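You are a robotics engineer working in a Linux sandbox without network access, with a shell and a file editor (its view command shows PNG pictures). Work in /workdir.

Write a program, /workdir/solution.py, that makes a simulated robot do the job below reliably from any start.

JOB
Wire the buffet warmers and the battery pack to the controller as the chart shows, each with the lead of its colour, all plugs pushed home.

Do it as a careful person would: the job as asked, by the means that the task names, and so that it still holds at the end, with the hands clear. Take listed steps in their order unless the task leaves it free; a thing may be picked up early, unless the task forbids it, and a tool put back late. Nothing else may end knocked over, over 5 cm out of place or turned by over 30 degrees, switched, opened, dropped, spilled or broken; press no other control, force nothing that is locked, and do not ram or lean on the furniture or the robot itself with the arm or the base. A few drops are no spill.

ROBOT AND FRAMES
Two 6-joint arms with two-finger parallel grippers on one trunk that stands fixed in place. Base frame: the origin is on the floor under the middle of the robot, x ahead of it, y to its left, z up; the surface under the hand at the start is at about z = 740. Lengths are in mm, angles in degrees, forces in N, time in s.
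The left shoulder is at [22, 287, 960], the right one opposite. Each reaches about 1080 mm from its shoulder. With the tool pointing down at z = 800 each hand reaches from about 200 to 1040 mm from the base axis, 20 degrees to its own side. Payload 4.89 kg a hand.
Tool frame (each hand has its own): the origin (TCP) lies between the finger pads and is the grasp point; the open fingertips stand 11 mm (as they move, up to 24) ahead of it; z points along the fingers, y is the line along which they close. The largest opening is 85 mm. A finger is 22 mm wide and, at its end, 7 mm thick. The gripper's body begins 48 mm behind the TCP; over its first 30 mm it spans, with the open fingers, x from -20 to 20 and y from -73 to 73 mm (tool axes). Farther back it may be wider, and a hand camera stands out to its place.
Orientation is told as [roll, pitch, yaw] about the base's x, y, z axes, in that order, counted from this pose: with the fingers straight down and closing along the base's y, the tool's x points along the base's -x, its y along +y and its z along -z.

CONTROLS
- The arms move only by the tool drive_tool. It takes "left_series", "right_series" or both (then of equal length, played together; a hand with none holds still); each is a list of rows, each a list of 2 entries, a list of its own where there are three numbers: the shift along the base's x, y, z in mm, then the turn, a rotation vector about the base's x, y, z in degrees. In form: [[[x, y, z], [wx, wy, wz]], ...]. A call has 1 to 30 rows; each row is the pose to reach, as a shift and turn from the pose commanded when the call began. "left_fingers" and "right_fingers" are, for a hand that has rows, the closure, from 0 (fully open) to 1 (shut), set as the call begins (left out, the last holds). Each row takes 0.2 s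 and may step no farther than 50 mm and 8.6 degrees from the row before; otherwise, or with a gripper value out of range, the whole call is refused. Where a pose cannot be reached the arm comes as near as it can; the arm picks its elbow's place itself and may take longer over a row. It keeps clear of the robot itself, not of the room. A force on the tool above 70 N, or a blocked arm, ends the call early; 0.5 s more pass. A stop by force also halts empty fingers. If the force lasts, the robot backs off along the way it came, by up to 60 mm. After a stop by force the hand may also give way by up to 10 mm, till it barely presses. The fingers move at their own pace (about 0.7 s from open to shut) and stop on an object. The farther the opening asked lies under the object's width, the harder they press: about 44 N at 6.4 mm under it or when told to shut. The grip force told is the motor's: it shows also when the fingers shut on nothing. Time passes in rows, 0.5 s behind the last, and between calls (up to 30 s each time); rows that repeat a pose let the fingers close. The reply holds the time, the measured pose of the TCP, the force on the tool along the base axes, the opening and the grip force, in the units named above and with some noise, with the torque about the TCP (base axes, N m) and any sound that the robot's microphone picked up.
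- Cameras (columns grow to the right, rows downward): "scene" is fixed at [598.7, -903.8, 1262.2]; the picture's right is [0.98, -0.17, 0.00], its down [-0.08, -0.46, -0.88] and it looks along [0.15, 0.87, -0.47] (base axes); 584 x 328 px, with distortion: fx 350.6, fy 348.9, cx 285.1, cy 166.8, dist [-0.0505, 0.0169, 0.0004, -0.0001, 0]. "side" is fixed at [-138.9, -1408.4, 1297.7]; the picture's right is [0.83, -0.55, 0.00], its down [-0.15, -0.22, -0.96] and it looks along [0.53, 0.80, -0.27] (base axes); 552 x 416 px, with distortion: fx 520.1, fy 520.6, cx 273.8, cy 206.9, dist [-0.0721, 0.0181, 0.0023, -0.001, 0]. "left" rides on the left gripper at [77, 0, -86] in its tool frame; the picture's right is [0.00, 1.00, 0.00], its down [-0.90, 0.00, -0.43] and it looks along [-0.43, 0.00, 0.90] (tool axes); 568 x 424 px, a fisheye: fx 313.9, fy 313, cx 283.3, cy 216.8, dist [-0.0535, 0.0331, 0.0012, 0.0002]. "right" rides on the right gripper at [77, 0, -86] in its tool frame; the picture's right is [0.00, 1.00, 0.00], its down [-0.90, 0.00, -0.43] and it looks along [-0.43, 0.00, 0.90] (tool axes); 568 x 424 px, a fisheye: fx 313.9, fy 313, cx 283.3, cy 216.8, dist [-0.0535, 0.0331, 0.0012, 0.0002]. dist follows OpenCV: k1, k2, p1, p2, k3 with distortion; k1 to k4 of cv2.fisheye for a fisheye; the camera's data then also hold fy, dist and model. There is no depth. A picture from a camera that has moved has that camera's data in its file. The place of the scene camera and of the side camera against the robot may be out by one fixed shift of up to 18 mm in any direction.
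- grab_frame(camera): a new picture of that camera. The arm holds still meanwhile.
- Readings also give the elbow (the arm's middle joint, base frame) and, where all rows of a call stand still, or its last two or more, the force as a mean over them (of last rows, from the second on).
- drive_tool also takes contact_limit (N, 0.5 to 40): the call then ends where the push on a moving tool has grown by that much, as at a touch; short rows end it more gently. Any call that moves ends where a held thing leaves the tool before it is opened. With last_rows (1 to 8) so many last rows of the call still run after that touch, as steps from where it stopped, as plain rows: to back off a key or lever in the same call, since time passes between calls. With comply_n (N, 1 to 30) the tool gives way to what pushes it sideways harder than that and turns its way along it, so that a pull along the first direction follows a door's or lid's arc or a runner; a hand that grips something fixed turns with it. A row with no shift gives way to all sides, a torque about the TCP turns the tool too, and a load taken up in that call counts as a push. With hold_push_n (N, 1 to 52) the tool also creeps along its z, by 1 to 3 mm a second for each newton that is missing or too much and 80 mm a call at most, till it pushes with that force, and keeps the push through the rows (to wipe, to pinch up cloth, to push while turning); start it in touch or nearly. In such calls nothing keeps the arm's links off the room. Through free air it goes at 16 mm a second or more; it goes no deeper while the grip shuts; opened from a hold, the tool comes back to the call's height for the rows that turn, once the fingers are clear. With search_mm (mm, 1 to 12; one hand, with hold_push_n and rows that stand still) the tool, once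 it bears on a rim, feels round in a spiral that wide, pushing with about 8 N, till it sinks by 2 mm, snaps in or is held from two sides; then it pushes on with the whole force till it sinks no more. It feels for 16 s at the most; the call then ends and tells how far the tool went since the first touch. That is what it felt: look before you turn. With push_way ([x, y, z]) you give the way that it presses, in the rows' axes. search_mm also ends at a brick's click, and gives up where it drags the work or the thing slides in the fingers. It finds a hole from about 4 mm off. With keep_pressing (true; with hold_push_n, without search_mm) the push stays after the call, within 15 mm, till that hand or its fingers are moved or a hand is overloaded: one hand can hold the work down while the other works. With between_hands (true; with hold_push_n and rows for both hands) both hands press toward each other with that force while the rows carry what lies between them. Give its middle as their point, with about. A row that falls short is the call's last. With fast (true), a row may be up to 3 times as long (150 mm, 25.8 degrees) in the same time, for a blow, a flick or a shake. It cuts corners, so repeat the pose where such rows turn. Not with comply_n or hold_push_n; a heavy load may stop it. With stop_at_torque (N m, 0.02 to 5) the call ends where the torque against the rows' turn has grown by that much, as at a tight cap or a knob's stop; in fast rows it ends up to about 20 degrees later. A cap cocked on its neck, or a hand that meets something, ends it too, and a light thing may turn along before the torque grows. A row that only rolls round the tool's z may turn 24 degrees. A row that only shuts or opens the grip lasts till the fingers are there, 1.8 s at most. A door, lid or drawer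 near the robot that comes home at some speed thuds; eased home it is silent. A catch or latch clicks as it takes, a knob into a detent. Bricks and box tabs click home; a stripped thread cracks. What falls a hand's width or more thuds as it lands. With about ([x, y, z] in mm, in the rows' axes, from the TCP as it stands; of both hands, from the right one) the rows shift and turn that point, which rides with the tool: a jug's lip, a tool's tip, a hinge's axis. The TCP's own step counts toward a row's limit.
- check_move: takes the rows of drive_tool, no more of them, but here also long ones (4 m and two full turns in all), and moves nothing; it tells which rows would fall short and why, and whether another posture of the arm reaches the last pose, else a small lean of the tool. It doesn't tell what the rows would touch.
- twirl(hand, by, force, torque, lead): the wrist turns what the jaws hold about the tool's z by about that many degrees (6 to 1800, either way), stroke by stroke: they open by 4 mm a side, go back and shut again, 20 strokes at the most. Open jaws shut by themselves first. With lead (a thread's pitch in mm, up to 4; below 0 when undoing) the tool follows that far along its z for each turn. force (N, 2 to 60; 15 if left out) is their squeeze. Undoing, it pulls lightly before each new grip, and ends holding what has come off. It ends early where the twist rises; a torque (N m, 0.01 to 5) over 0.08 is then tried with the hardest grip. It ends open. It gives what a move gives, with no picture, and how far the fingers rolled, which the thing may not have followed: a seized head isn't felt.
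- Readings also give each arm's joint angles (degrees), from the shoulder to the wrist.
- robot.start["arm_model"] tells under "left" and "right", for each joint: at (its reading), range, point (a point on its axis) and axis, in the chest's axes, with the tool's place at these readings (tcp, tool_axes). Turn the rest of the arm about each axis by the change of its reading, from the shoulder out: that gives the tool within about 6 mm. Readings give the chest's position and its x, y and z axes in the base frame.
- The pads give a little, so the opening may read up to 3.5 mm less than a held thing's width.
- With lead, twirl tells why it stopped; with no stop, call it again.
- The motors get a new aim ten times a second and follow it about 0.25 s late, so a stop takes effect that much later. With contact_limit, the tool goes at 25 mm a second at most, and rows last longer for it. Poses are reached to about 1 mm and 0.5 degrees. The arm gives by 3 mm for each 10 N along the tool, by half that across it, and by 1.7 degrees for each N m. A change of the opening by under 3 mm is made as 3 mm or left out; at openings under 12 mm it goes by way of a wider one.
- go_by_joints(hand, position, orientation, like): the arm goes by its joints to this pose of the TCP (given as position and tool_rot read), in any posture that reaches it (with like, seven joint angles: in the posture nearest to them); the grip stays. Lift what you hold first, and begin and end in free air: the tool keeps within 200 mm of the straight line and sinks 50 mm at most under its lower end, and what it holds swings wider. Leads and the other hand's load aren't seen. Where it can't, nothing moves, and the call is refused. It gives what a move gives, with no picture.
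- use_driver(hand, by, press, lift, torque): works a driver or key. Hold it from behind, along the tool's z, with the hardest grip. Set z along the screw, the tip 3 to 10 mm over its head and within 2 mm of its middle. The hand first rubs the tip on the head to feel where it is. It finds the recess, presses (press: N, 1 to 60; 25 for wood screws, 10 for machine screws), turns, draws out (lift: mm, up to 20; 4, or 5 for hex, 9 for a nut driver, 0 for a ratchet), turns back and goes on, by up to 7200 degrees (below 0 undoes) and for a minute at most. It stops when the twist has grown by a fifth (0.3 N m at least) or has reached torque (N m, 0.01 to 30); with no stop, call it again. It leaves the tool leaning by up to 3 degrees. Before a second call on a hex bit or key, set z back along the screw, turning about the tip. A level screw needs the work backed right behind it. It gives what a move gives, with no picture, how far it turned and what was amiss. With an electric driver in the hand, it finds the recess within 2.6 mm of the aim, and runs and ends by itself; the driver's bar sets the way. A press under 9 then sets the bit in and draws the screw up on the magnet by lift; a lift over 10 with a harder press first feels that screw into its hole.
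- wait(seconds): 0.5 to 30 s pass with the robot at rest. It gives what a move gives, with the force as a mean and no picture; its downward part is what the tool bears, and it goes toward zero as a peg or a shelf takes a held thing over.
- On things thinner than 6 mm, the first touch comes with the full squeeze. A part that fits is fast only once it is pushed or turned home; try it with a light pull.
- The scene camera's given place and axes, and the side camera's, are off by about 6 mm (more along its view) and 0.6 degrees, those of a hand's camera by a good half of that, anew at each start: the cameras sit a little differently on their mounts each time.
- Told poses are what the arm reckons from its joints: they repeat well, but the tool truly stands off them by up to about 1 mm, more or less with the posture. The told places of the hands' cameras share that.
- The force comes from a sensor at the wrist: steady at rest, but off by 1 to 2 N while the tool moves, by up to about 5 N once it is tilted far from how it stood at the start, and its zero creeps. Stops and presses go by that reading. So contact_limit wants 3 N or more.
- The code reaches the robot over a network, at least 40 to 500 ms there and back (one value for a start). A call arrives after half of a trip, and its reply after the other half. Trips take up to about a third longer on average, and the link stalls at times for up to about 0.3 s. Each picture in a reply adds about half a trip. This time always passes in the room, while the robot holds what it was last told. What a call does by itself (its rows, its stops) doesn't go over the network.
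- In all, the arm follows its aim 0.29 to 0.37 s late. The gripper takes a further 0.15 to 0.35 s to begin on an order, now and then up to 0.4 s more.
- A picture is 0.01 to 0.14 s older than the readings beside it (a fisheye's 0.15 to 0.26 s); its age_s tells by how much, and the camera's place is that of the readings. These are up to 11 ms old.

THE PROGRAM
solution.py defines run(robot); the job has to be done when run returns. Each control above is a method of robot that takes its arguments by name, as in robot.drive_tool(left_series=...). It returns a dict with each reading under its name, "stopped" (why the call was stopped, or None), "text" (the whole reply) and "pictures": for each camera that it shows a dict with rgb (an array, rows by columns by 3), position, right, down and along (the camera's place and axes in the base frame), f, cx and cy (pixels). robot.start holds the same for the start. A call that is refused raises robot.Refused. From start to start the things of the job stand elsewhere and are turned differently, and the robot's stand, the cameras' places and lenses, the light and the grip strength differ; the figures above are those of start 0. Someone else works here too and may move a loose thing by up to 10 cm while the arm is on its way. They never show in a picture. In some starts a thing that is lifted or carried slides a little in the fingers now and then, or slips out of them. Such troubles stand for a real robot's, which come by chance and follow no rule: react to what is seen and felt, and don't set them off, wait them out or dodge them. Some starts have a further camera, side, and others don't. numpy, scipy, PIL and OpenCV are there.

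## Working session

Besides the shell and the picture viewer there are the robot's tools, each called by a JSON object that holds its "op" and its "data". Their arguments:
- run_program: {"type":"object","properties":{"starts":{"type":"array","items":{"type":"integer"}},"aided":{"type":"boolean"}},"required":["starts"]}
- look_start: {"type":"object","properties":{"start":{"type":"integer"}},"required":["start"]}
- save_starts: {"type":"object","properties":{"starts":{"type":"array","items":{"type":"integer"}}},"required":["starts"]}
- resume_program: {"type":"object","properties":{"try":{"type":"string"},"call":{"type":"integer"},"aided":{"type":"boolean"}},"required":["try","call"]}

Start 0 reads:
t: 0.0
left_position: [542.3, 141.0, 1097.7]
left_tool_rot: [0.0, 0.0, 0.0]
left_contact_force: [0.0, 0.0, 0.0]
left_wrist_torque: [0.0, 0.0, 0.0]
left_gripper_width: 85.2
left_grasp_force: 0.1
left_joint angles: [16.1, 6.9, 0.0, 89.3, 96.2, 90.0, 16.1]
left_elbow: [107.0, 398.9, 1382.0]
right_position: [645.7, -389.5, 1095.7]
right_tool_rot: [-0.2, -0.1, 0.0]
right_contact_force: [0.0, 0.0, 0.0]
right_wrist_torque: [0.0, 0.0, 0.0]
right_gripper_width: 85.2
right_grasp_force: 0.1
right_joint angles: [-10.1, 11.0, 0.0, 84.8, 95.9, 90.2, -10.2]
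right_elbow: [141.1, -427.1, 1377.1]
chest position: [-0.0, 0.2, 959.9]
chest axes: [[1.0, -0.0002, 0.0], [0.0002, 1.0, 0.0], [0.0, 0.0, 1.0]]
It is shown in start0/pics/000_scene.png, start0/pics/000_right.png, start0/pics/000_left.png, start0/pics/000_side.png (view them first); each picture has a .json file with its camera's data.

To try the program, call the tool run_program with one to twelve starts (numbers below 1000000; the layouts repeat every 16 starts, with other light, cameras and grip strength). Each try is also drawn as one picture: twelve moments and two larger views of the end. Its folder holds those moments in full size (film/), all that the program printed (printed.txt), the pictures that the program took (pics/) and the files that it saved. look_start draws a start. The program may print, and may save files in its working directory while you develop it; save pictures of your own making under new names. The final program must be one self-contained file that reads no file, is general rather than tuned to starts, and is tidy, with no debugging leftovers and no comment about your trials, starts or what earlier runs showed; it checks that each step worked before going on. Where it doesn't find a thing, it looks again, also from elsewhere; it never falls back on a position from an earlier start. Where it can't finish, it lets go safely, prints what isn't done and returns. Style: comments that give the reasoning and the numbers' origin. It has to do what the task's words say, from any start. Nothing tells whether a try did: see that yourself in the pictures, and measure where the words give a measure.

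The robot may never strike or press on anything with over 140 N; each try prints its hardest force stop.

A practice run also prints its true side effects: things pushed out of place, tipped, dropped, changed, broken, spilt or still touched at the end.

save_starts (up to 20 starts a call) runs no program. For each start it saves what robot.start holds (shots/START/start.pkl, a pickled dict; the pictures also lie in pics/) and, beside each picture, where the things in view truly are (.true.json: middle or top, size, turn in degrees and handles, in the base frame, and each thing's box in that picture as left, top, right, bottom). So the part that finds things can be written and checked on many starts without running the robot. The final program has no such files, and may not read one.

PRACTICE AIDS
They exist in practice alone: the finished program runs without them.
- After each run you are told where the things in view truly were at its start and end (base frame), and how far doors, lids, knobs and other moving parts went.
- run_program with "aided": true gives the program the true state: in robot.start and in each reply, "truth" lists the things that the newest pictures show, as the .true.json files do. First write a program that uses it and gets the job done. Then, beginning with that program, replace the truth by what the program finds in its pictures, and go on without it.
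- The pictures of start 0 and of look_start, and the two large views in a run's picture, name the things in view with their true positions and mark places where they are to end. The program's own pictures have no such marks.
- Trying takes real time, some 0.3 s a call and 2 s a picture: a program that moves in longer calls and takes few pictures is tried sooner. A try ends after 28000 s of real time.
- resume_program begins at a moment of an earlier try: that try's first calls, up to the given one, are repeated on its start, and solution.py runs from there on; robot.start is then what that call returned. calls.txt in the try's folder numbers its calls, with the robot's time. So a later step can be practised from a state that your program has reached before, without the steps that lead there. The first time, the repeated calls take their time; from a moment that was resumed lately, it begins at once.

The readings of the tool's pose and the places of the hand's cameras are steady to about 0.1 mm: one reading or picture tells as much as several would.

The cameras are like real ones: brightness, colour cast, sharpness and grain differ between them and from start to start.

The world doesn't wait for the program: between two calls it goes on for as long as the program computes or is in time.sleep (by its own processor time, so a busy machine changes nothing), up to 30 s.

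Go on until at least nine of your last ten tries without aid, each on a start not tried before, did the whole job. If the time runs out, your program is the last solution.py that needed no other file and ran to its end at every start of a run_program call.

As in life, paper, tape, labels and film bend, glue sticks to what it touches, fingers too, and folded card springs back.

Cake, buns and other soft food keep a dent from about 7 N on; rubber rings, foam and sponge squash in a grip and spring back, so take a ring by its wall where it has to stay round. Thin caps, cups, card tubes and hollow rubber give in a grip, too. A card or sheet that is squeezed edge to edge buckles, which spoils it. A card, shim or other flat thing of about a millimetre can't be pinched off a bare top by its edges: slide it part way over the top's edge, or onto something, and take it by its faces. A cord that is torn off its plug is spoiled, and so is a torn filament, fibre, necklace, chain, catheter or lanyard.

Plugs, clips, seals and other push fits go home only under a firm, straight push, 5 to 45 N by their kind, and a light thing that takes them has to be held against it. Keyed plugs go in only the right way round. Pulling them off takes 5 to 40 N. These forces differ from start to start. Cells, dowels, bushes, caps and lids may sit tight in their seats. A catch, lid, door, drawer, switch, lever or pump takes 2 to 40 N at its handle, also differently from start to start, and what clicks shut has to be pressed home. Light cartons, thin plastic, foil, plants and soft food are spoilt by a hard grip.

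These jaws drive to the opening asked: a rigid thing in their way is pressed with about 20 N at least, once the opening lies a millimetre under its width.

```bash
cd /workdir; ls -laR . | head -50; for f in start0/pics/*.json; do echo $f; cat $f; echo; done
```

```text
.:
total 16
drwxr-xr-x  4 agent agent 4096 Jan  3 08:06 .
drwxr-xr-x 22 root  root  4096 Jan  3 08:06 ..
drwxr-xr-x  2 agent agent 4096 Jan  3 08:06 pics
drwxr-xr-x  3 agent agent 4096 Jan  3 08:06 start0

./pics:
total 8
drwxr-xr-x 2 agent agent 4096 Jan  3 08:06 .
drwxr-xr-x 4 agent agent 4096 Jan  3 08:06 ..

./start0:
total 12
drwxr-xr-x 3 agent agent 4096 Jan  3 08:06 .
drwxr-xr-x 4 agent agent 4096 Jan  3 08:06 ..
drwxr-xr-x 2 agent agent 4096 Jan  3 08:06 pics

./start0/pics:
total 1404
drwxr-xr-x 2 agent agent   4096 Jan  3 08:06 .
drwxr-xr-x 3 agent agent   4096 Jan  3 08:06 ..
-rw-r--r-- 1 agent agent    267 Jan  1  1970 000_left.json
-rw-r--r-- 1 agent agent 380047 Jan  1  1970 000_left.png
-rw-r--r-- 1 agent agent    270 Jan  1  1970 000_right.json
-rw-r--r-- 1 agent agent 352847 Jan  1  1970 000_right.png
-rw-r--r-- 1 agent agent    276 Jan  1  1970 000_scene.json
-rw-r--r-- 1 agent agent 301769 Jan  1  1970 000_scene.png
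-rw-r--r-- 1 agent agent    275 Jan  1  1970 000_side.json
-rw-r--r-- 1 agent agent 369582 Jan  1  1970 000_side.png
start0/pics/000_left.json
{"position": [465.0, 140.5, 1185.5], "right": [0.0001, 1.0, -0.0001], "down": [0.9027, 0.0, 0.4302], "along": [0.4302, -0.0001, -0.9027], "f": 313.9, "cx": 283.3, "cy": 216.8, "fy": 313.0, "dist": [-0.0535, 0.0331, 0.0012, 0.0002], "model": "fisheye", "age_s": 0.178}
start0/pics/000_right.json
{"position": [568.8, -388.6, 1180.9], "right": [0.0002, 1.0, -0.0028], "down": [0.9021, 0.0009, 0.4314], "along": [0.4314, -0.0026, -0.9021], "f": 313.9, "cx": 283.3, "cy": 216.8, "fy": 313.0, "dist": [-0.0535, 0.0331, 0.0012, 0.0002], "model": "fisheye", "age_s": 0.17}
start0/pics/000_scene.json
{"position": [598.7, -903.8, 1262.2], "right": [0.9848, -0.1739, 0.0], "down": [-0.0811, -0.4592, -0.8846], "along": [0.1538, 0.8712, -0.4663], "f": 350.6, "cx": 285.1, "cy": 166.8, "fy": 348.9, "dist": [-0.0505, 0.0169, 0.0004, -0.0001, 0], "model": "radial", "age_s": 0.094}
start0/pics/000_side.json
{"position": [-138.9, -1408.4, 1297.7], "right": [0.8337, -0.5522, 0.0], "down": [-0.1467, -0.2214, -0.9641], "along": [0.5324, 0.8038, -0.2656], "f": 520.1, "cx": 273.8, "cy": 206.9, "fy": 520.6, "dist": [-0.0721, 0.0181, 0.0023, -0.001, 0], "model": "radial", "age_s": 0.1}
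```

View /workdir/start0/pics/000_scene.png

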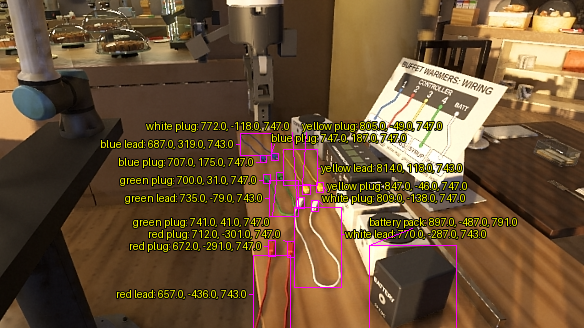

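View /workdir/start0/pics/000_right.png

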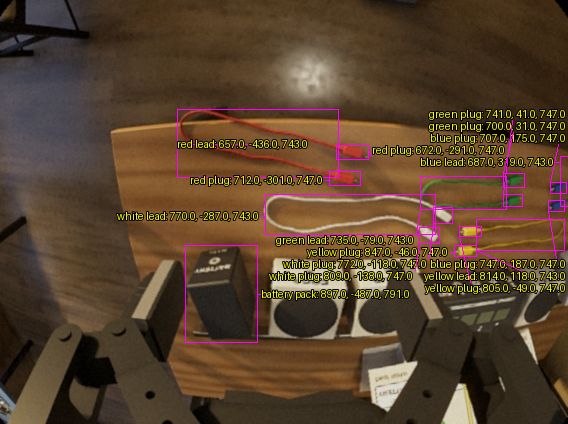

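View /workdir/start0/pics/000_left.png

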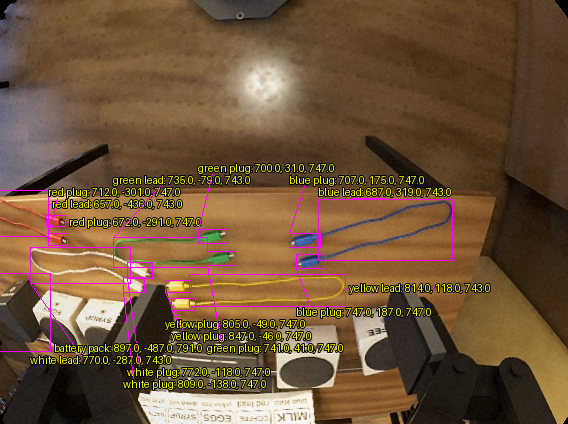

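View /workdir/start0/pics/000_side.png

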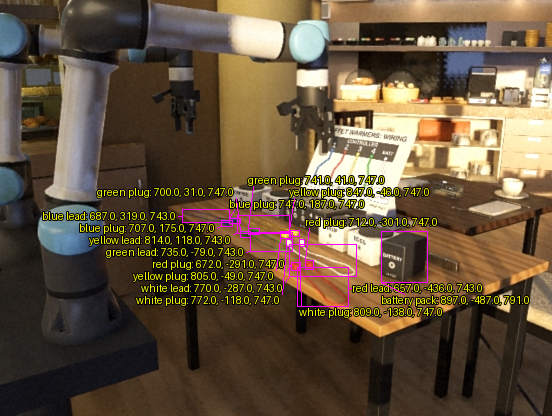

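{"op": "save_starts", "data": {"starts": [0,1,2,3,4,5,6,7,8,9,10,11,12,13,14,15]}}

```text
shots/0: start.pkl, pics/000_scene.true.json, pics/000_right.true.json, pics/000_left.true.json, pics/000_side.true.json
shots/1: start.pkl, pics/000_scene.true.json, pics/000_right.true.json, pics/000_left.true.json, pics/000_side.true.json
shots/2: start.pkl, pics/000_scene.true.json, pics/000_right.true.json, pics/000_left.true.json, pics/000_side.true.json
shots/3: start.pkl, pics/000_scene.true.json, pics/000_right.true.json, pics/000_left.true.json, pics/000_side.true.json
shots/4: start.pkl, pics/000_scene.true.json, pics/000_right.true.json, pics/000_left.true.json, pics/000_side.true.json
shots/5: start.pkl, pics/000_scene.true.json, pics/000_right.true.json, pics/000_left.true.json, pics/000_side.true.json
shots/6: start.pkl, pics/000_scene.true.json, pics/000_right.true.json, pics/000_left.true.json, pics/000_side.true.json
shots/7: start.pkl, pics/000_scene.true.json, pics/000_right.true.json, pics/000_left.true.json, pics/000_side.true.json
shots/8: start.pkl, pics/000_scene.true.json, pics/000_right.true.json, pics/000_left.true.json, pics/000_side.true.json
shots/9: start.pkl, pics/000_scene.true.json, pics/000_right.true.json, pics/000_left.true.json, pics/000_side.true.json
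shots/10: start.pkl, pics/000_scene.true.json, pics/000_right.true.json, pics/000_left.true.json, pics/000_side.true.json
shots/11: start.pkl, pics/000_scene.true.json, pics/000_right.true.json, pics/000_left.true.json, pics/000_side.true.json
shots/12: start.pkl, pics/000_scene.true.json, pics/000_right.true.json, pics/000_left.true.json, pics/000_side.true.json
shots/13: start.pkl, pics/000_scene.true.json, pics/000_right.true.json, pics/000_left.true.json, pics/000_side.true.json
shots/14: start.pkl, pics/000_scene.true.json, pics/000_right.true.json, pics/000_left.true.json, pics/000_side.true.json
shots/15: start.pkl, pics/000_scene.true.json, pics/000_right.true.json, pics/000_left.true.json, pics/000_side.true.json
```

```bash
cd /workdir; nproc; free -g; python3 -c "
import sys; print(sys.version)
import cv2, scipy, numpy, PIL; print(cv2.__version__, scipy.__version__, numpy.__version__, PIL.__version__)"; pip list 2>/dev/null; fc-list | head; ls shots/0 shots/0/pics
```

```text
2
               total        used        free      shared  buff/cache   available
Mem:               3           0           3           0           0           3
Swap:              0           0           0
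3.13.15 (main, Aug  5 2026, 12:25:43) [GCC 15.3.0]
4.12.0 1.16.1 2.3.5 12.3.0
shots/0:
pics
start.pkl

shots/0/pics:
000_left.json
000_left.png
000_left.true.json
000_right.json
000_right.png
000_right.true.json
000_scene.json
000_scene.png
000_scene.true.json
000_side.json
000_side.png
000_side.true.jsonbash: fc-list: command not found
```

```bash
cd /workdir; mkdir -p v; cat > mont.py <<'E'
import cv2, numpy as np
def mont(ims, cols, path, scale=1.0, labels=None):
    h=max(i.shape[0] for i in ims); w=max(i.shape[1] for i in ims)
    rows=(len(ims)+cols-1)//cols
    M=np.zeros((rows*h,cols*w,3),np.uint8)
    for k,i in enumerate(ims):
        if i.ndim==2: i=cv2.cvtColor(i,cv2.COLOR_GRAY2BGR)
        r,c=divmod(k,cols); M[r*h:r*h+i.shape[0],c*w:c*w+i.shape[1]]=i
        if labels: cv2.putText(M,str(labels[k]),(c*w+3,r*h+14),0,0.5,(0,255,255),1)
    if scale!=1: M=cv2.resize(M,None,fx=scale,fy=scale,interpolation=cv2.INTER_CUBIC if scale>1 else cv2.INTER_AREA)
    cv2.imwrite(path,M)
E
python3 -c "
from mont import *
for a in (0,8):
  ims=[cv2.imread(f'shots/{i}/pics/000_scene.png') for i in range(a,a+8)]
  print([i.shape for i in ims])
  mont(ims,3,f'v/scene{a}.png',labels=list(range(a,a+8)))
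"
```

```text
[(328, 584, 3), (328, 584, 3), (328, 584, 3), (328, 584, 3), (328, 584, 3), (328, 584, 3), (328, 584, 3), (328, 584, 3)]
[(328, 584, 3), (328, 584, 3), (328, 584, 3), (328, 584, 3), (328, 584, 3), (328, 584, 3), (328, 584, 3), (328, 584, 3)]
```

View /workdir/v/scene0.png

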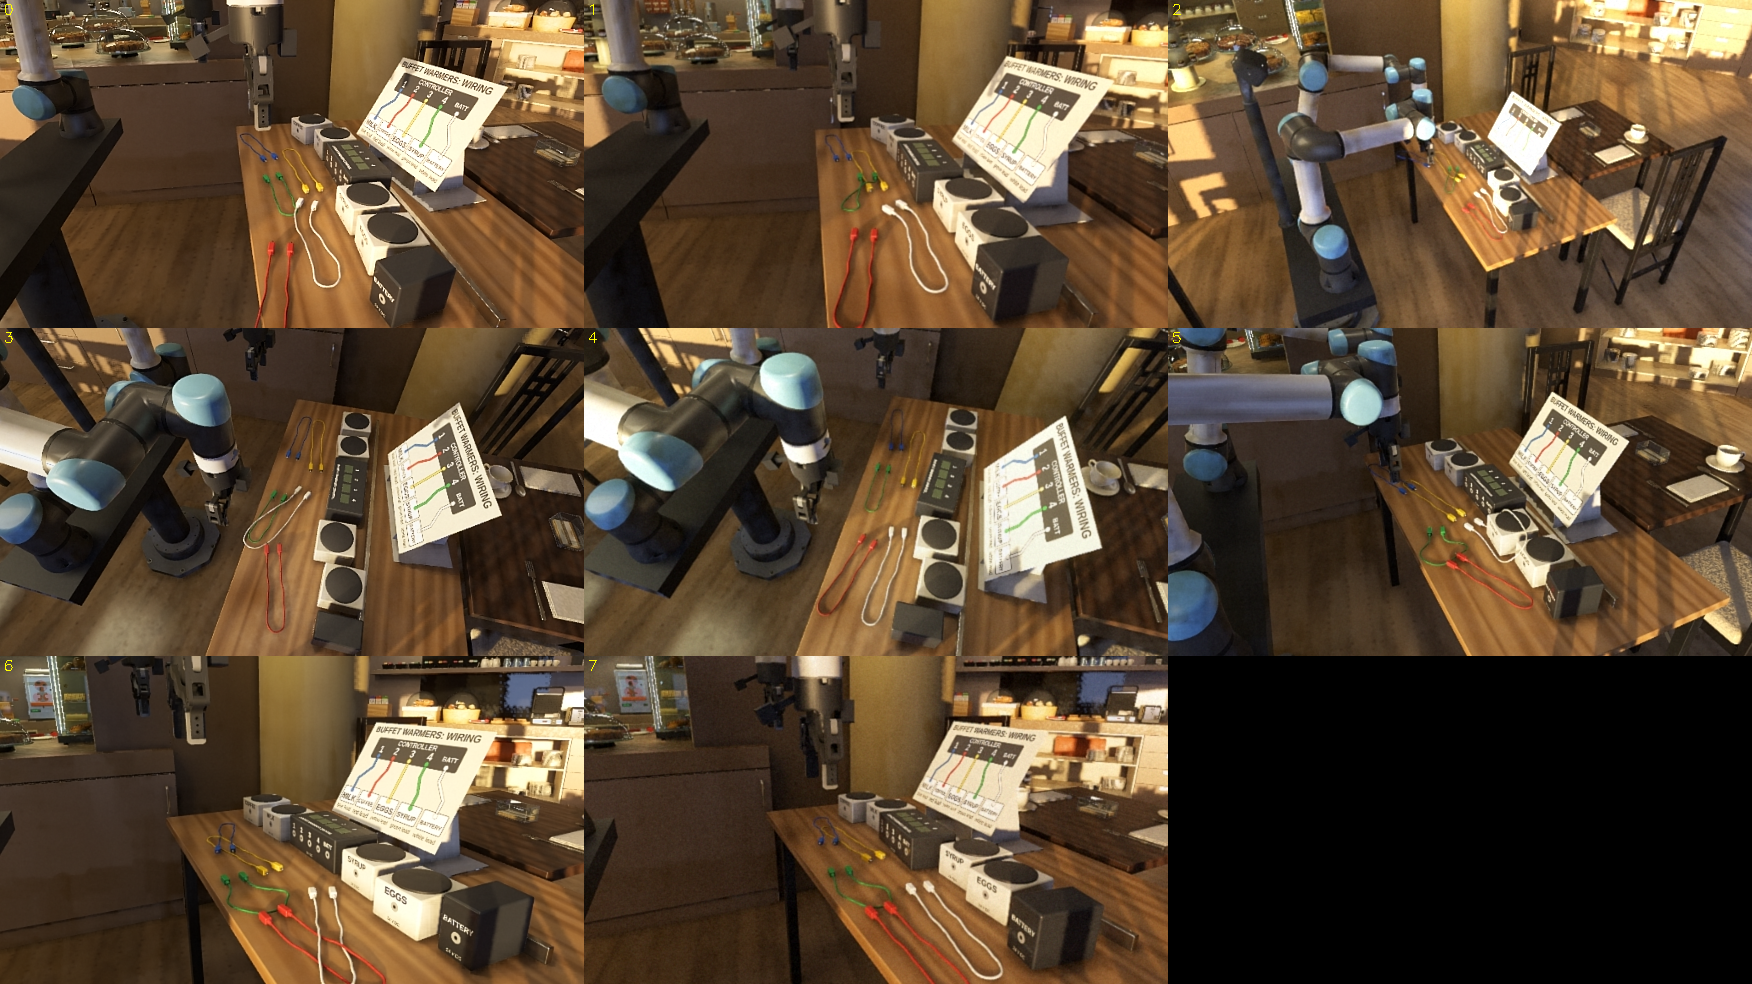

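View /workdir/v/scene8.png

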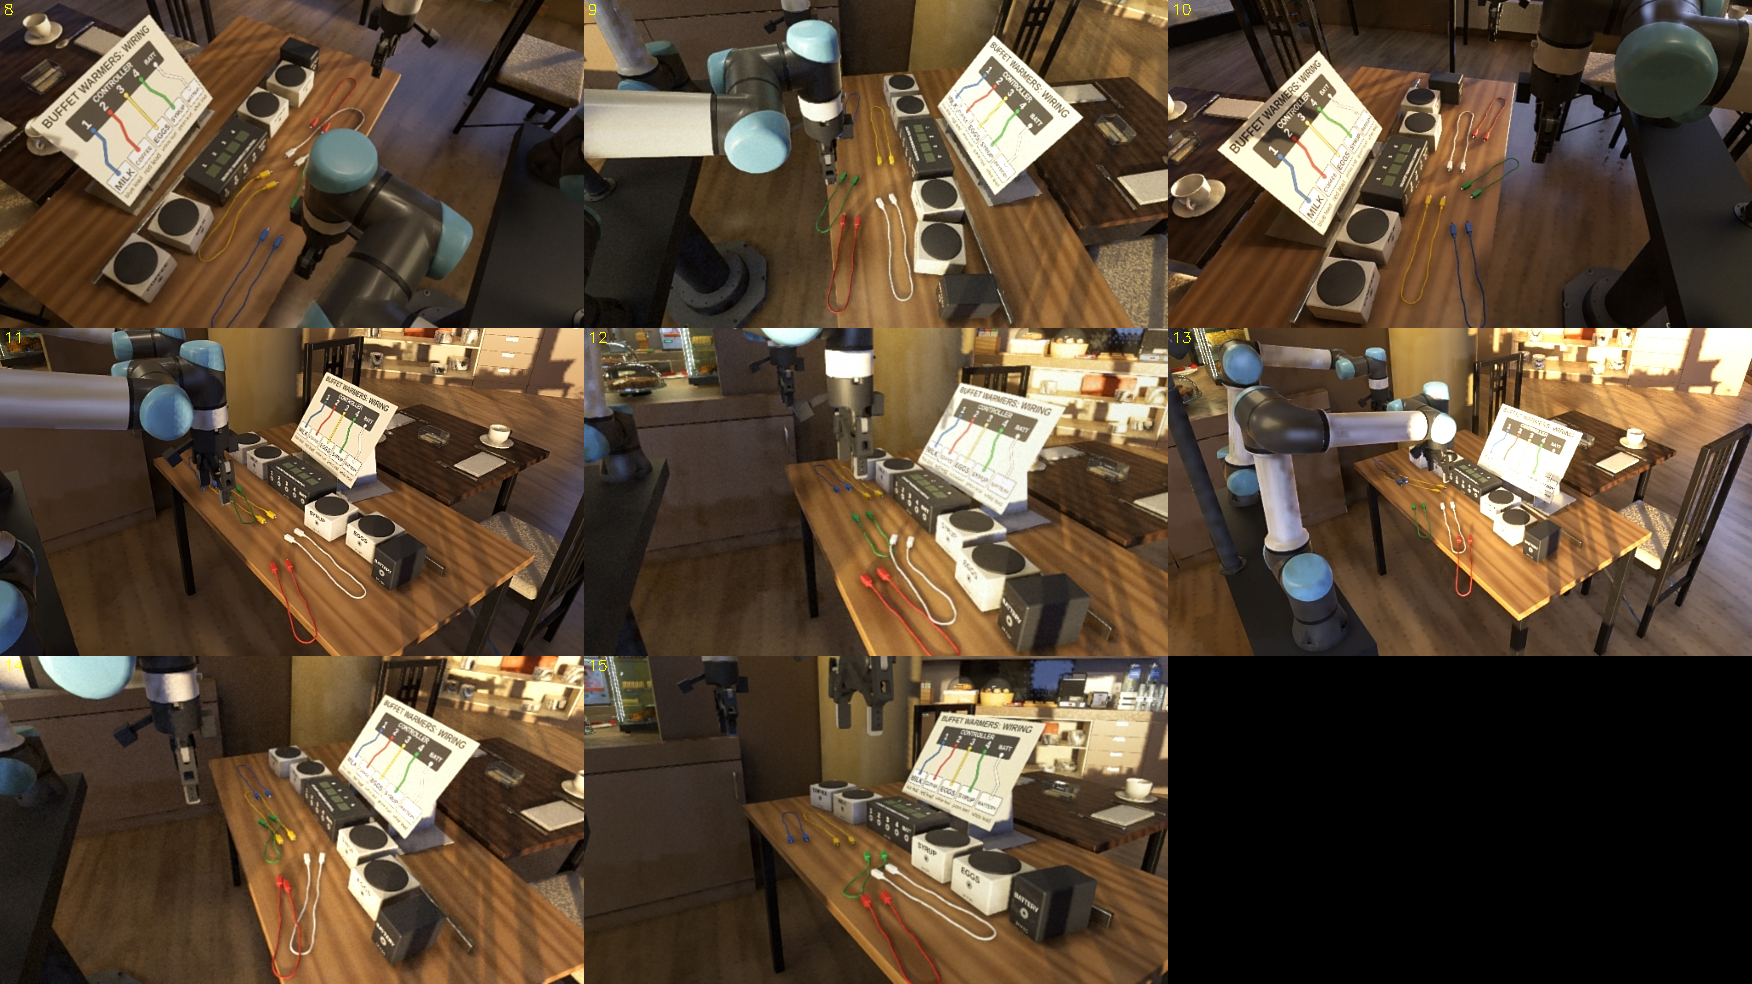

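```bash
cd /workdir; python3 -c "
from mont import *
import json,pickle
for i in range(16):
  d=pickle.load(open(f'shots/{i}/start.pkl','rb'))
  print(i,d['left_position'],d['left_tool_rot'],d['right_position'],d['right_tool_rot'],d['chest position'], d['pictures']['left']['f'],d['pictures']['left']['rgb'].shape,d['pictures']['left']['model'])
  T={}
  for c in ['scene','side','left','right']:
    for t in json.load(open(f'shots/{i}/pics/000_{c}.true.json'))['things']:
      T[(t['name'],tuple(t['centre']))]=t
  print('   ',[(k[0].split()[0][:3],[int(x) for x in k[1]]) +((t['yaw'],) if 'batt' in k[0] else ()) for k,t in sorted(T.items()) if 'lead' not in k[0]])
ims=[]
for i in (0,5,13):
  ims+=[cv2.rotate(cv2.imread(f'shots/{i}/pics/000_{c}.png'),cv2.ROTATE_180) for c in ('left','right')]+[cv2.imread(f'shots/{i}/pics/000_side.png')]
mont(ims,3,'v/h.png')
"
```

```text
0 [542.3, 141.0, 1097.7] [0.0, 0.0, 0.0] [645.7, -389.5, 1095.7] [-0.2, -0.1, 0.0] [-0.0, 0.2, 959.9] 313.9 (424, 568, 3) fisheye
    [('bat', [897, -487, 791], -79.0), ('blu', [707, 175, 747]), ('blu', [747, 187, 747]), ('gre', [700, 31, 747]), ('gre', [741, 41, 747]), ('red', [672, -291, 747]), ('red', [712, -301, 747]), ('whi', [772, -118, 747]), ('whi', [809, -138, 747]), ('yel', [805, -49, 747]), ('yel', [847, -46, 747])]
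1 [527.7, 189.0, 1042.5] [0.0, 0.0, 0.0] [621.5, -379.9, 1052.3] [-0.2, -0.1, 0.0] [0.2, 0.1, 960.1] 313.9 (424, 568, 3) fisheye
    [('bat', [885, -496, 791], -85.0), ('blu', [642, 180, 747]), ('blu', [683, 184, 747]), ('gre', [699, 25, 747]), ('gre', [741, 24, 747]), ('red', [649, -265, 747]), ('red', [690, -275, 747]), ('whi', [740, -173, 747]), ('whi', [777, -153, 747]), ('yel', [713, -47, 747]), ('yel', [755, -45, 747])]
2 [665.8, 245.2, 1047.2] [0.0, 0.1, 0.0] [532.1, -175.5, 1091.9] [0.1, 0.0, 0.0] [-0.0, -0.1, 960.0] 313.9 (424, 568, 3) fisheye
    [('blu', [669, 214, 747]), ('blu', [707, 233, 747]), ('gre', [773, 127, 747]), ('gre', [811, 108, 747]), ('mil', [960, 288, 781]), ('red', [702, -215, 747]), ('red', [740, -198, 747]), ('whi', [807, -133, 747]), ('whi', [848, -122, 747]), ('yel', [770, 20, 747]), ('yel', [807, 39, 747])]
3 [529.6, 183.5, 1118.6] [0.0, 0.0, 0.0] [609.2, -298.3, 1083.7] [0.0, -0.1, 0.0] [0.1, 0.1, 959.9] 313.9 (424, 568, 3) fisheye
    [('blu', [628, 194, 747]), ('blu', [670, 192, 747]), ('gre', [623, -21, 747]), ('gre', [664, -30, 747]), ('red', [658, -242, 747]), ('red', [698, -229, 747]), ('syr', [870, -181, 781]), ('whi', [707, 21, 747]), ('whi', [745, 4, 747]), ('yel', [732, 143, 747]), ('yel', [773, 150, 747])]
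4 [621.5, 194.0, 1063.9] [0.0, 0.0, 0.0] [608.3, -336.8, 1087.7] [0.0, 0.1, 0.1] [0.0, 0.1, 959.9] 313.9 (424, 568, 3) fisheye
    [('bat', [862, -450, 791], -87.0), ('blu', [651, 213, 747]), ('blu', [692, 221, 747]), ('gre', [626, 92, 747]), ('gre', [668, 93, 747]), ('red', [653, -224, 747]), ('red', [694, -235, 747]), ('whi', [738, -173, 747]), ('whi', [780, -167, 747]), ('yel', [734, 46, 747]), ('yel', [776, 47, 747])]
5 [638.4, 249.8, 1026.5] [-0.1, 0.0, -0.1] [516.1, -218.7, 1068.1] [0.0, 0.0, -0.1] [-0.0, 0.1, 960.0] 313.9 (424, 568, 3) fisheye
    [('blu', [645, 172, 747]), ('blu', [684, 185, 747]), ('cof', [867, 325, 781]), ('gre', [651, -91, 747]), ('gre', [691, -104, 747]), ('red', [657, -260, 747]), ('red', [695, -242, 747]), ('whi', [775, -118, 747]), ('whi', [815, -106, 747]), ('yel', [744, -49, 747]), ('yel', [785, -37, 747])]
6 [547.5, 120.6, 1105.9] [0.0, 0.0, 0.0] [550.9, -384.8, 1087.5] [-0.1, 0.0, 0.0] [-0.0, -0.2, 959.9] 313.9 (424, 568, 3) fisheye
    [('blu', [702, 74, 747]), ('blu', [740, 63, 747]), ('gre', [664, -123, 747]), ('gre', [706, -122, 747]), ('red', [682, -314, 747]), ('red', [726, -304, 747]), ('whi', [809, -259, 747]), ('whi', [848, -274, 747]), ('yel', [758, -107, 747]), ('yel', [799, -99, 747])]
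7 [609.0, 287.5, 1074.5] [0.0, 0.1, -0.1] [578.8, -181.2, 1022.9] [0.1, 0.0, 0.0] [0.1, 0.0, 960.1] 313.9 (424, 568, 3) fisheye
    [('blu', [711, 238, 747]), ('blu', [748, 218, 747]), ('egg', [936, -262, 781]), ('gre', [666, 27, 747]), ('gre', [707, 20, 747]), ('red', [674, -177, 747]), ('red', [716, -176, 747]), ('whi', [794, -123, 747]), ('whi', [836, -130, 747]), ('yel', [778, 73, 747]), ('yel', [820, 77, 747])]
8 [516.1, 217.8, 1042.9] [0.0, 0.0, 0.0] [587.4, -251.9, 1074.5] [0.0, 0.0, 0.0] [0.1, 0.1, 960.0] 313.9 (424, 568, 3) fisheye
    [('blu', [644, 154, 747]), ('blu', [686, 155, 747]), ('egg', [883, -338, 781]), ('gre', [622, 24, 747]), ('gre', [662, 36, 747]), ('red', [705, -251, 747]), ('red', [747, -251, 747]), ('whi', [716, -97, 747]), ('whi', [756, -110, 747]), ('yel', [748, 16, 747]), ('yel', [784, -7, 747])]
9 [557.3, 228.2, 1044.3] [-0.1, 0.0, 0.0] [602.2, -205.0, 1032.0] [0.0, 0.0, 0.0] [0.0, 0.1, 959.9] 313.9 (424, 568, 3) fisheye
    [('blu', [641, 193, 747]), ('blu', [682, 183, 747]), ('egg', [858, -315, 781]), ('gre', [636, -10, 747]), ('gre', [672, -31, 747]), ('red', [620, -173, 747]), ('red', [661, -183, 747]), ('whi', [736, -128, 747]), ('whi', [777, -118, 747]), ('yel', [764, 43, 747]), ('yel', [806, 40, 747])]
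10 [529.1, 184.7, 1117.3] [0.0, -0.1, 0.0] [671.1, -375.2, 1056.8] [-0.1, 0.0, 0.0] [-0.0, 0.0, 960.0] 313.9 (424, 568, 3) fisheye
    [('bat', [842, -440, 791], -92.0), ('blu', [650, 149, 747]), ('blu', [690, 163, 747]), ('gre', [648, 26, 747]), ('gre', [681, 1, 747]), ('red', [654, -234, 747]), ('red', [695, -242, 747]), ('whi', [707, -72, 747]), ('whi', [749, -70, 747]), ('yel', [738, 79, 747]), ('yel', [780, 80, 747])]
11 [632.2, 117.7, 1018.9] [-0.1, 0.0, 0.0] [504.6, -362.5, 1061.3] [0.0, 0.0, 0.0] [0.3, 0.1, 960.0] 313.9 (424, 568, 3) fisheye
    [('blu', [696, 156, 747]), ('blu', [738, 145, 747]), ('gre', [752, 74, 747]), ('gre', [794, 69, 747]), ('mil', [960, 138, 781]), ('red', [668, -341, 747]), ('red', [707, -355, 747]), ('whi', [778, -259, 747]), ('whi', [819, -251, 747]), ('yel', [760, -131, 747]), ('yel', [801, -125, 747])]
12 [569.1, 175.1, 1040.8] [0.0, 0.0, -0.1] [602.1, -326.2, 1018.9] [-0.1, 0.1, 0.0] [-0.1, 0.0, 959.9] 313.9 (424, 568, 3) fisheye
    [('blu', [703, 167, 747]), ('blu', [745, 171, 747]), ('egg', [871, -429, 781]), ('gre', [700, -40, 747]), ('gre', [742, -38, 747]), ('red', [633, -315, 747]), ('red', [674, -308, 747]), ('whi', [753, -184, 747]), ('whi', [788, -208, 747]), ('yel', [779, 81, 747]), ('yel', [820, 85, 747])]
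13 [632.6, 258.4, 1044.5] [0.0, 0.0, 0.0] [566.2, -261.5, 1054.7] [0.0, 0.0, 0.0] [0.1, -0.1, 960.0] 313.9 (424, 568, 3) fisheye
    [('blu', [666, 216, 747]), ('blu', [696, 217, 751]), ('cof', [877, 329, 781]), ('gre', [619, 12, 747]), ('gre', [657, -5, 747]), ('red', [645, -270, 748]), ('red', [678, -296, 747]), ('whi', [720, -52, 747]), ('whi', [758, -71, 747]), ('yel', [765, 59, 747]), ('yel', [803, 76, 747])]
14 [561.3, 321.5, 1104.9] [0.0, 0.0, 0.0] [526.6, -191.1, 1094.6] [0.0, 0.0, 0.1] [0.1, 0.2, 959.8] 313.9 (424, 568, 3) fisheye
    [('blu', [754, 273, 747]), ('blu', [795, 277, 747]), ('gre', [730, 111, 747]), ('gre', [769, 128, 747]), ('red', [705, -144, 747]), ('red', [718, -165, 747]), ('whi', [804, -86, 747]), ('whi', [844, -97, 747]), ('yel', [756, 18, 747]), ('yel', [797, 24, 747])]
15 [535.3, 167.4, 1054.2] [0.0, 0.0, 0.0] [632.0, -299.2, 1101.0] [0.0, 0.0, -0.1] [-0.1, -0.1, 960.0] 313.9 (424, 568, 3) fisheye
    [('blu', [667, 162, 747]), ('blu', [708, 152, 747]), ('egg', [924, -327, 781]), ('gre', [795, -41, 747]), ('gre', [833, -58, 747]), ('red', [689, -221, 747]), ('red', [730, -230, 747]), ('whi', [767, -135, 747]), ('whi', [809, -130, 747]), ('yel', [767, 77, 747]), ('yel', [807, 66, 747])]
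```

View /workdir/v/h.png

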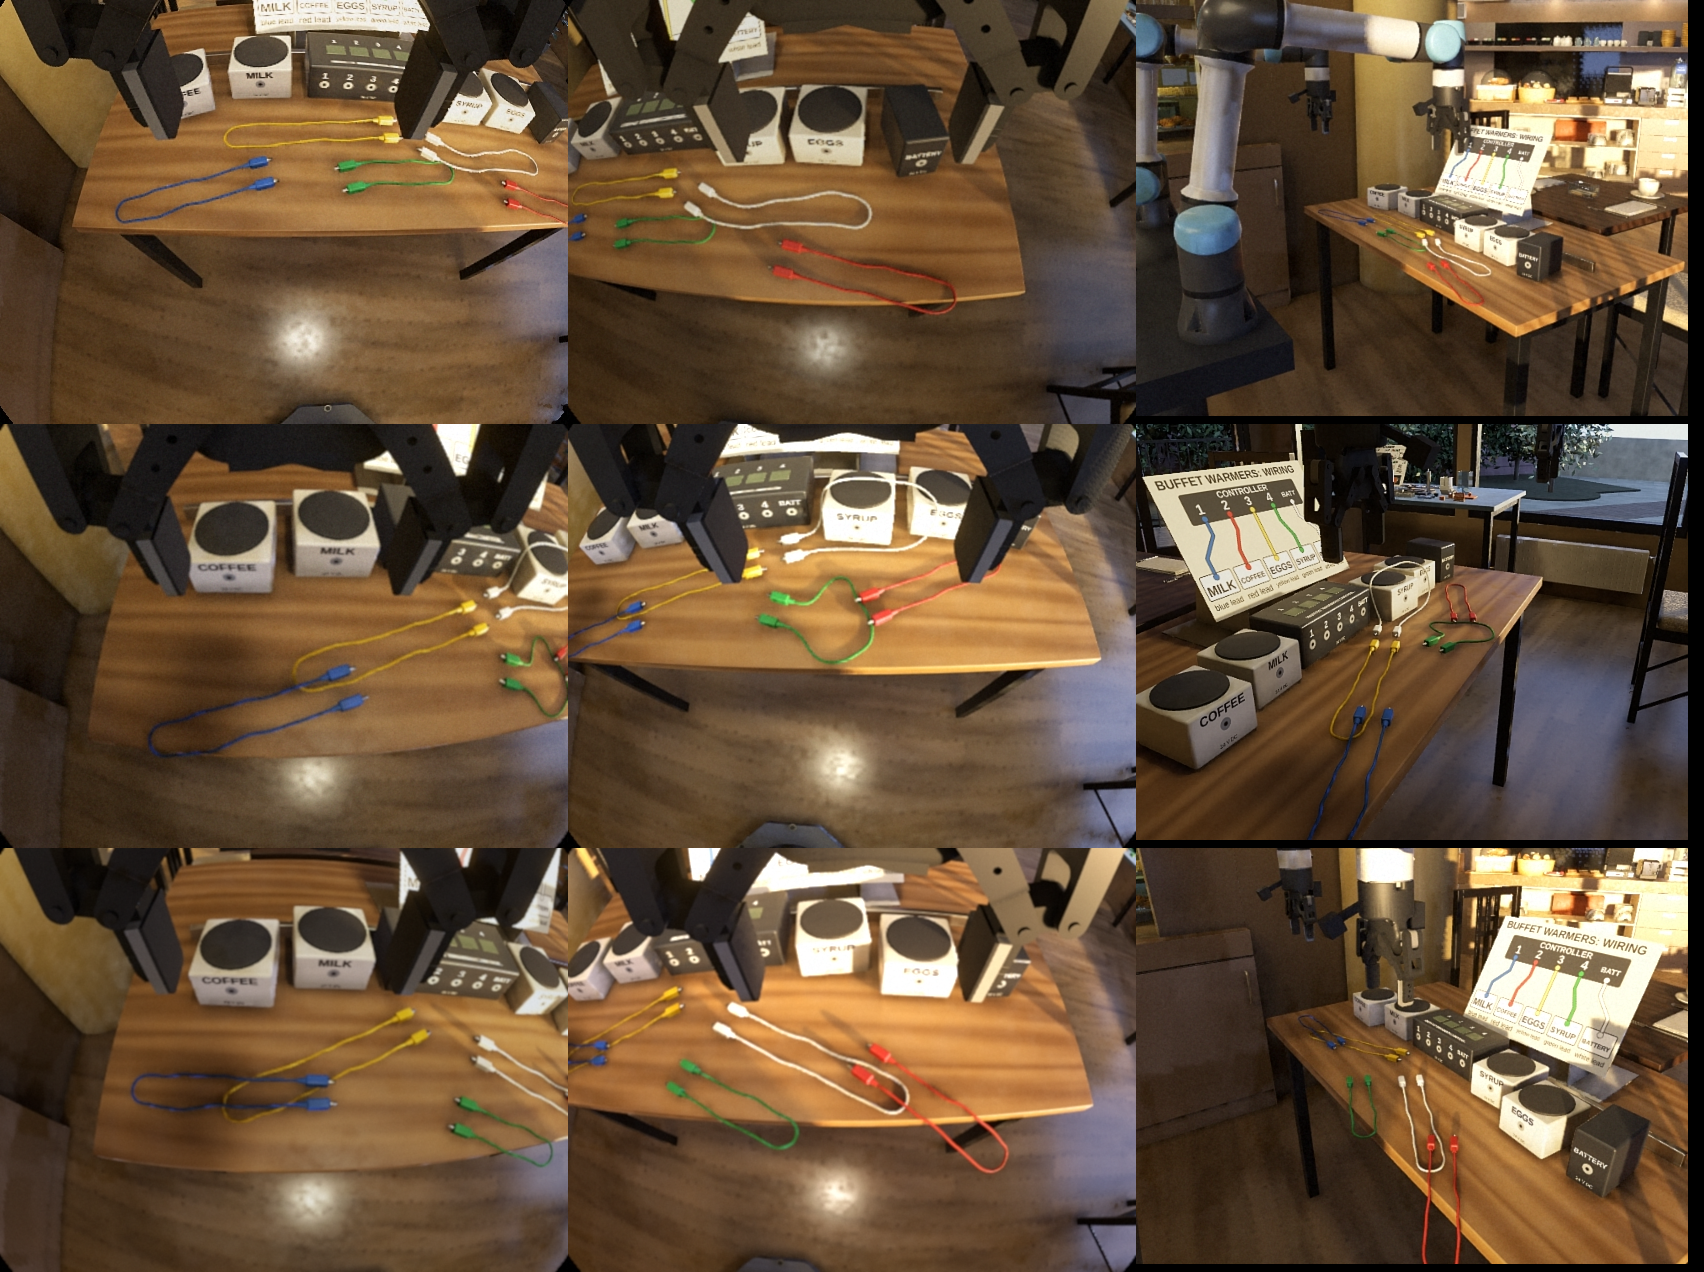

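```bash
cd /workdir; python3 -c "
import json,pickle,os
for i in range(16):
  d=pickle.load(open(f'shots/{i}/start.pkl','rb'))
  T={}
  for c in ['scene','side','left','right']:
    for t in json.load(open(f'shots/{i}/pics/000_{c}.true.json'))['things']:
      T[(t['name'],tuple(t['centre']))]=t
  print(i,list(d['pictures']))
  for k,t in sorted(T.items()):
    if 'plug' not in k[0] and 'lead' not in k[0]: print('   ',t)
  if i in (2,5,13,14):
   for k,t in sorted(T.items()):
    if 'lead' in k[0]: print('   ',t)
"

```

```text
0 ['scene', 'right', 'left', 'side']
    {'name': 'battery pack', 'centre': [897.0, -487.0, 791.0], 'size': [72.0, 120.0, 102.0], 'yaw': -79.0, 'tilt': 0, 'foot_top_z': [740.0, 842.0], 'box': [185, 245, 257, 342]}
1 ['scene', 'right', 'left', 'side']
    {'name': 'battery pack', 'centre': [885.0, -496.0, 791.0], 'size': [72.0, 120.0, 102.0], 'yaw': -85.0, 'tilt': 0, 'foot_top_z': [740.0, 842.0], 'box': [166, 267, 240, 367]}
2 ['scene', 'right', 'left', 'side']
    {'name': 'milk warmer', 'centre': [960.0, 288.0, 781.0], 'size': [115.0, 120.0, 82.0], 'yaw': -90.0, 'tilt': 0, 'foot_top_z': [740.0, 822.0], 'box': [456, 303, 520, 351]}
    {'name': 'blue lead', 'centre': [623.0, 350.0, 735.0], 'corners': [[696.0, 253.0, 747.0], [588.0, 453.0, 718.0], [564.0, 438.0, 711.0], [659.0, 234.0, 747.0]], 'top_z': 747.0, 'box': [501, 157, 571, 230]}
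    {'name': 'green lead', 'centre': [731.0, 20.0, 747.0], 'corners': [[800.0, 88.0, 747.0], [763.0, 107.0, 747.0], [676.0, -36.0, 742.0], [700.0, -57.0, 742.0]], 'top_z': 756.0, 'box': [353, 219, 437, 270]}
    {'name': 'red lead', 'centre': [748.0, -345.0, 743.0], 'corners': [[771.0, -447.0, 742.0], [749.0, -218.0, 747.0], [711.0, -236.0, 747.0], [742.0, -451.0, 742.0]], 'top_z': 747.0, 'box': [126, 241, 253, 275]}
    {'name': 'white lead', 'centre': [818.0, -290.0, 743.0], 'corners': [[854.0, -144.0, 747.0], [813.0, -154.0, 747.0], [782.0, -413.0, 742.0], [813.0, -417.0, 742.0]], 'top_z': 747.0, 'box': [160, 271, 299, 312]}
    {'name': 'yellow lead', 'centre': [769.0, 190.0, 742.0], 'corners': [[797.0, 59.0, 747.0], [785.0, 311.0, 742.0], [751.0, 313.0, 742.0], [759.0, 40.0, 747.0]], 'top_z': 747.0, 'box': [407, 247, 517, 284]}
3 ['scene', 'right', 'left', 'side']
    {'name': 'syrup warmer', 'centre': [870.0, -181.0, 781.0], 'size': [115.0, 120.0, 82.0], 'yaw': -87.0, 'tilt': 0, 'foot_top_z': [740.0, 822.0], 'box': [316, 254, 391, 339]}
4 ['scene', 'right', 'left', 'side']
    {'name': 'battery pack', 'centre': [862.0, -450.0, 791.0], 'size': [72.0, 120.0, 102.0], 'yaw': -87.0, 'tilt': 0, 'foot_top_z': [740.0, 842.0], 'box': [183, 256, 243, 349]}
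5 ['scene', 'right', 'left', 'side']
    {'name': 'coffee warmer', 'centre': [867.0, 325.0, 781.0], 'size': [115.0, 120.0, 82.0], 'yaw': -92.0, 'tilt': 0, 'foot_top_z': [740.0, 822.0], 'box': [491, 279, 559, 351]}
    {'name': 'blue lead', 'centre': [621.0, 316.0, 743.0], 'corners': [[677.0, 207.0, 747.0], [602.0, 425.0, 742.0], [574.0, 414.0, 742.0], [638.0, 194.0, 747.0]], 'top_z': 748.0, 'box': [510, 181, 583, 238]}
    {'name': 'green lead', 'centre': [656.0, -189.0, 743.0], 'corners': [[731.0, -199.0, 742.0], [644.0, -113.0, 747.0], [589.0, -182.0, 742.0], [627.0, -243.0, 742.0]], 'top_z': 747.0, 'box': [262, 185, 353, 272]}
    {'name': 'red lead', 'centre': [737.0, -380.0, 743.0], 'corners': [[796.0, -466.0, 742.0], [705.0, -262.0, 747.0], [667.0, -280.0, 747.0], [767.0, -481.0, 742.0]], 'top_z': 747.0, 'box': [133, 235, 253, 290]}
    {'name': 'white lead', 'centre': [828.0, -245.0, 787.0], 'corners': [[845.0, -340.0, 831.0], [822.0, -128.0, 747.0], [782.0, -140.0, 747.0], [805.0, -350.0, 795.0]], 'top_z': 836.0, 'box': [194, 292, 333, 369]}
    {'name': 'yellow lead', 'centre': [717.0, 116.0, 743.0], 'corners': [[778.0, -16.0, 747.0], [698.0, 238.0, 742.0], [666.0, 230.0, 742.0], [738.0, -28.0, 747.0]], 'top_z': 747.0, 'box': [413, 228, 520, 280]}
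6 ['scene', 'right', 'left', 'side']
7 ['scene', 'right', 'left', 'side']
    {'name': 'egg warmer', 'centre': [936.0, -262.0, 781.0], 'size': [115.0, 120.0, 82.0], 'yaw': -88.0, 'tilt': 0, 'foot_top_z': [740.0, 822.0], 'box': [189, 325, 271, 400]}
8 ['scene', 'right', 'left', 'side']
    {'name': 'egg warmer', 'centre': [883.0, -338.0, 781.0], 'size': [115.0, 120.0, 82.0], 'yaw': -88.0, 'tilt': 0, 'foot_top_z': [740.0, 822.0], 'box': [186, 277, 269, 358]}
9 ['scene', 'right', 'left', 'side']
    {'name': 'egg warmer', 'centre': [858.0, -315.0, 781.0], 'size': [115.0, 120.0, 82.0], 'yaw': -105.0, 'tilt': 0, 'foot_top_z': [740.0, 822.0], 'box': [170, 265, 260, 364]}
10 ['scene', 'right', 'left', 'side']
    {'name': 'battery pack', 'centre': [842.0, -440.0, 791.0], 'size': [72.0, 120.0, 102.0], 'yaw': -92.0, 'tilt': 0, 'foot_top_z': [740.0, 842.0], 'box': [200, 210, 267, 322]}
11 ['scene', 'right', 'left', 'side']
    {'name': 'milk warmer', 'centre': [960.0, 138.0, 781.0], 'size': [115.0, 120.0, 82.0], 'yaw': -90.0, 'tilt': 0, 'foot_top_z': [740.0, 822.0], 'box': [477, 318, 526, 347]}
12 ['scene', 'right', 'left', 'side']
    {'name': 'egg warmer', 'centre': [871.0, -429.0, 781.0], 'size': [115.0, 120.0, 82.0], 'yaw': -95.0, 'tilt': 0, 'foot_top_z': [740.0, 822.0], 'box': [168, 278, 257, 370]}
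13 ['scene', 'right', 'left', 'side']
    {'name': 'coffee warmer', 'centre': [877.0, 329.0, 781.0], 'size': [115.0, 120.0, 82.0], 'yaw': -94.0, 'tilt': 0, 'foot_top_z': [740.0, 822.0], 'box': [514, 266, 579, 339]}
    {'name': 'blue lead', 'centre': [682.0, 360.0, 744.0], 'corners': [[697.0, 240.0, 751.0], [697.0, 469.0, 742.0], [667.0, 467.0, 742.0], [665.0, 239.0, 747.0]], 'top_z': 751.0, 'box': [542, 204, 599, 230]}
    {'name': 'green lead', 'centre': [591.0, -102.0, 742.0], 'corners': [[648.0, -26.0, 747.0], [609.0, -8.0, 747.0], [547.0, -172.0, 739.0], [573.0, -181.0, 742.0]], 'top_z': 747.0, 'box': [337, 122, 451, 201]}
    {'name': 'red lead', 'centre': [575.0, -396.0, 734.0], 'corners': [[665.0, -314.0, 747.0], [631.0, -288.0, 749.0], [503.0, -467.0, 709.0], [528.0, -486.0, 716.0]], 'top_z': 749.0, 'box': [123, 91, 261, 212]}
    {'name': 'white lead', 'centre': [666.0, -211.0, 743.0], 'corners': [[748.0, -91.0, 747.0], [710.0, -73.0, 747.0], [592.0, -315.0, 742.0], [623.0, -330.0, 742.0]], 'top_z': 747.0, 'box': [228, 158, 403, 259]}
    {'name': 'yellow lead', 'centre': [713.0, 217.0, 743.0], 'corners': [[793.0, 97.0, 747.0], [675.0, 336.0, 742.0], [644.0, 322.0, 742.0], [755.0, 79.0, 747.0]], 'top_z': 747.0, 'box': [473, 195, 571, 274]}
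14 ['scene', 'right', 'left', 'side']
    {'name': 'blue lead', 'centre': [762.0, 418.0, 743.0], 'corners': [[793.0, 299.0, 747.0], [766.0, 528.0, 742.0], [737.0, 524.0, 742.0], [751.0, 295.0, 747.0]], 'top_z': 747.0, 'box': [508, 241, 572, 272]}
    {'name': 'green lead', 'centre': [735.0, 15.0, 745.0], 'corners': [[778.0, 108.0, 747.0], [739.0, 90.0, 747.0], [697.0, -55.0, 742.0], [728.0, -64.0, 742.0]], 'top_z': 751.0, 'box': [354, 231, 439, 279]}
    {'name': 'red lead', 'centre': [675.0, -292.0, 744.0], 'corners': [[715.0, -188.0, 747.0], [698.0, -165.0, 747.0], [623.0, -382.0, 742.0], [653.0, -394.0, 743.0]], 'top_z': 747.0, 'box': [155, 189, 297, 247]}
    {'name': 'white lead', 'centre': [750.0, -239.0, 743.0], 'corners': [[833.0, -117.0, 747.0], [798.0, -108.0, 747.0], [671.0, -343.0, 742.0], [699.0, -356.0, 742.0]], 'top_z': 747.0, 'box': [181, 218, 329, 300]}
    {'name': 'yellow lead', 'centre': [754.0, 186.0, 743.0], 'corners': [[794.0, 47.0, 747.0], [753.0, 310.0, 742.0], [720.0, 306.0, 742.0], [753.0, 41.0, 747.0]], 'top_z': 747.0, 'box': [413, 239, 521, 278]}
15 ['scene', 'right', 'left', 'side']
    {'name': 'egg warmer', 'centre': [924.0, -327.0, 781.0], 'size': [115.0, 120.0, 82.0], 'yaw': -94.0, 'tilt': 0, 'foot_top_z': [740.0, 822.0], 'box': [231, 266, 305, 345]}
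```

{"op": "look_start", "data": {"start": 14}}

```text
t: 0.0
left_position: [561.3, 321.5, 1104.9]
left_tool_rot: [0.0, 0.0, 0.0]
left_contact_force: [0.0, 0.0, 0.0]
left_wrist_torque: [0.0, 0.0, 0.0]
left_gripper_width: 85.1
left_grasp_force: 0.0
left_joint angles: [-4.1, 0.4, 0.0, 95.2, 95.6, 90.0, -4.1]
left_elbow: [63.0, 412.9, 1384.9]
right_position: [526.6, -191.1, 1094.6]
right_tool_rot: [0.0, 0.0, 0.1]
right_contact_force: [0.0, 0.0, 0.0]
right_wrist_torque: [0.0, 0.0, 0.0]
right_gripper_width: 85.1
right_grasp_force: 0.0
right_joint angles: [11.2, 1.8, 0.0, 95.3, 97.1, 90.0, 11.1]
right_elbow: [72.0, -410.9, 1385.2]
chest position: [0.1, 0.2, 959.8]
chest axes: [[1.0, 0.0, 0.0], [0.0, 1.0, 0.0], [0.0, 0.0, 1.0]]
pictures: runs/002_start14/pics/000_scene.png, runs/002_start14/pics/000_right.png, runs/002_start14/pics/000_left.png, runs/002_start14/pics/000_side.png
```

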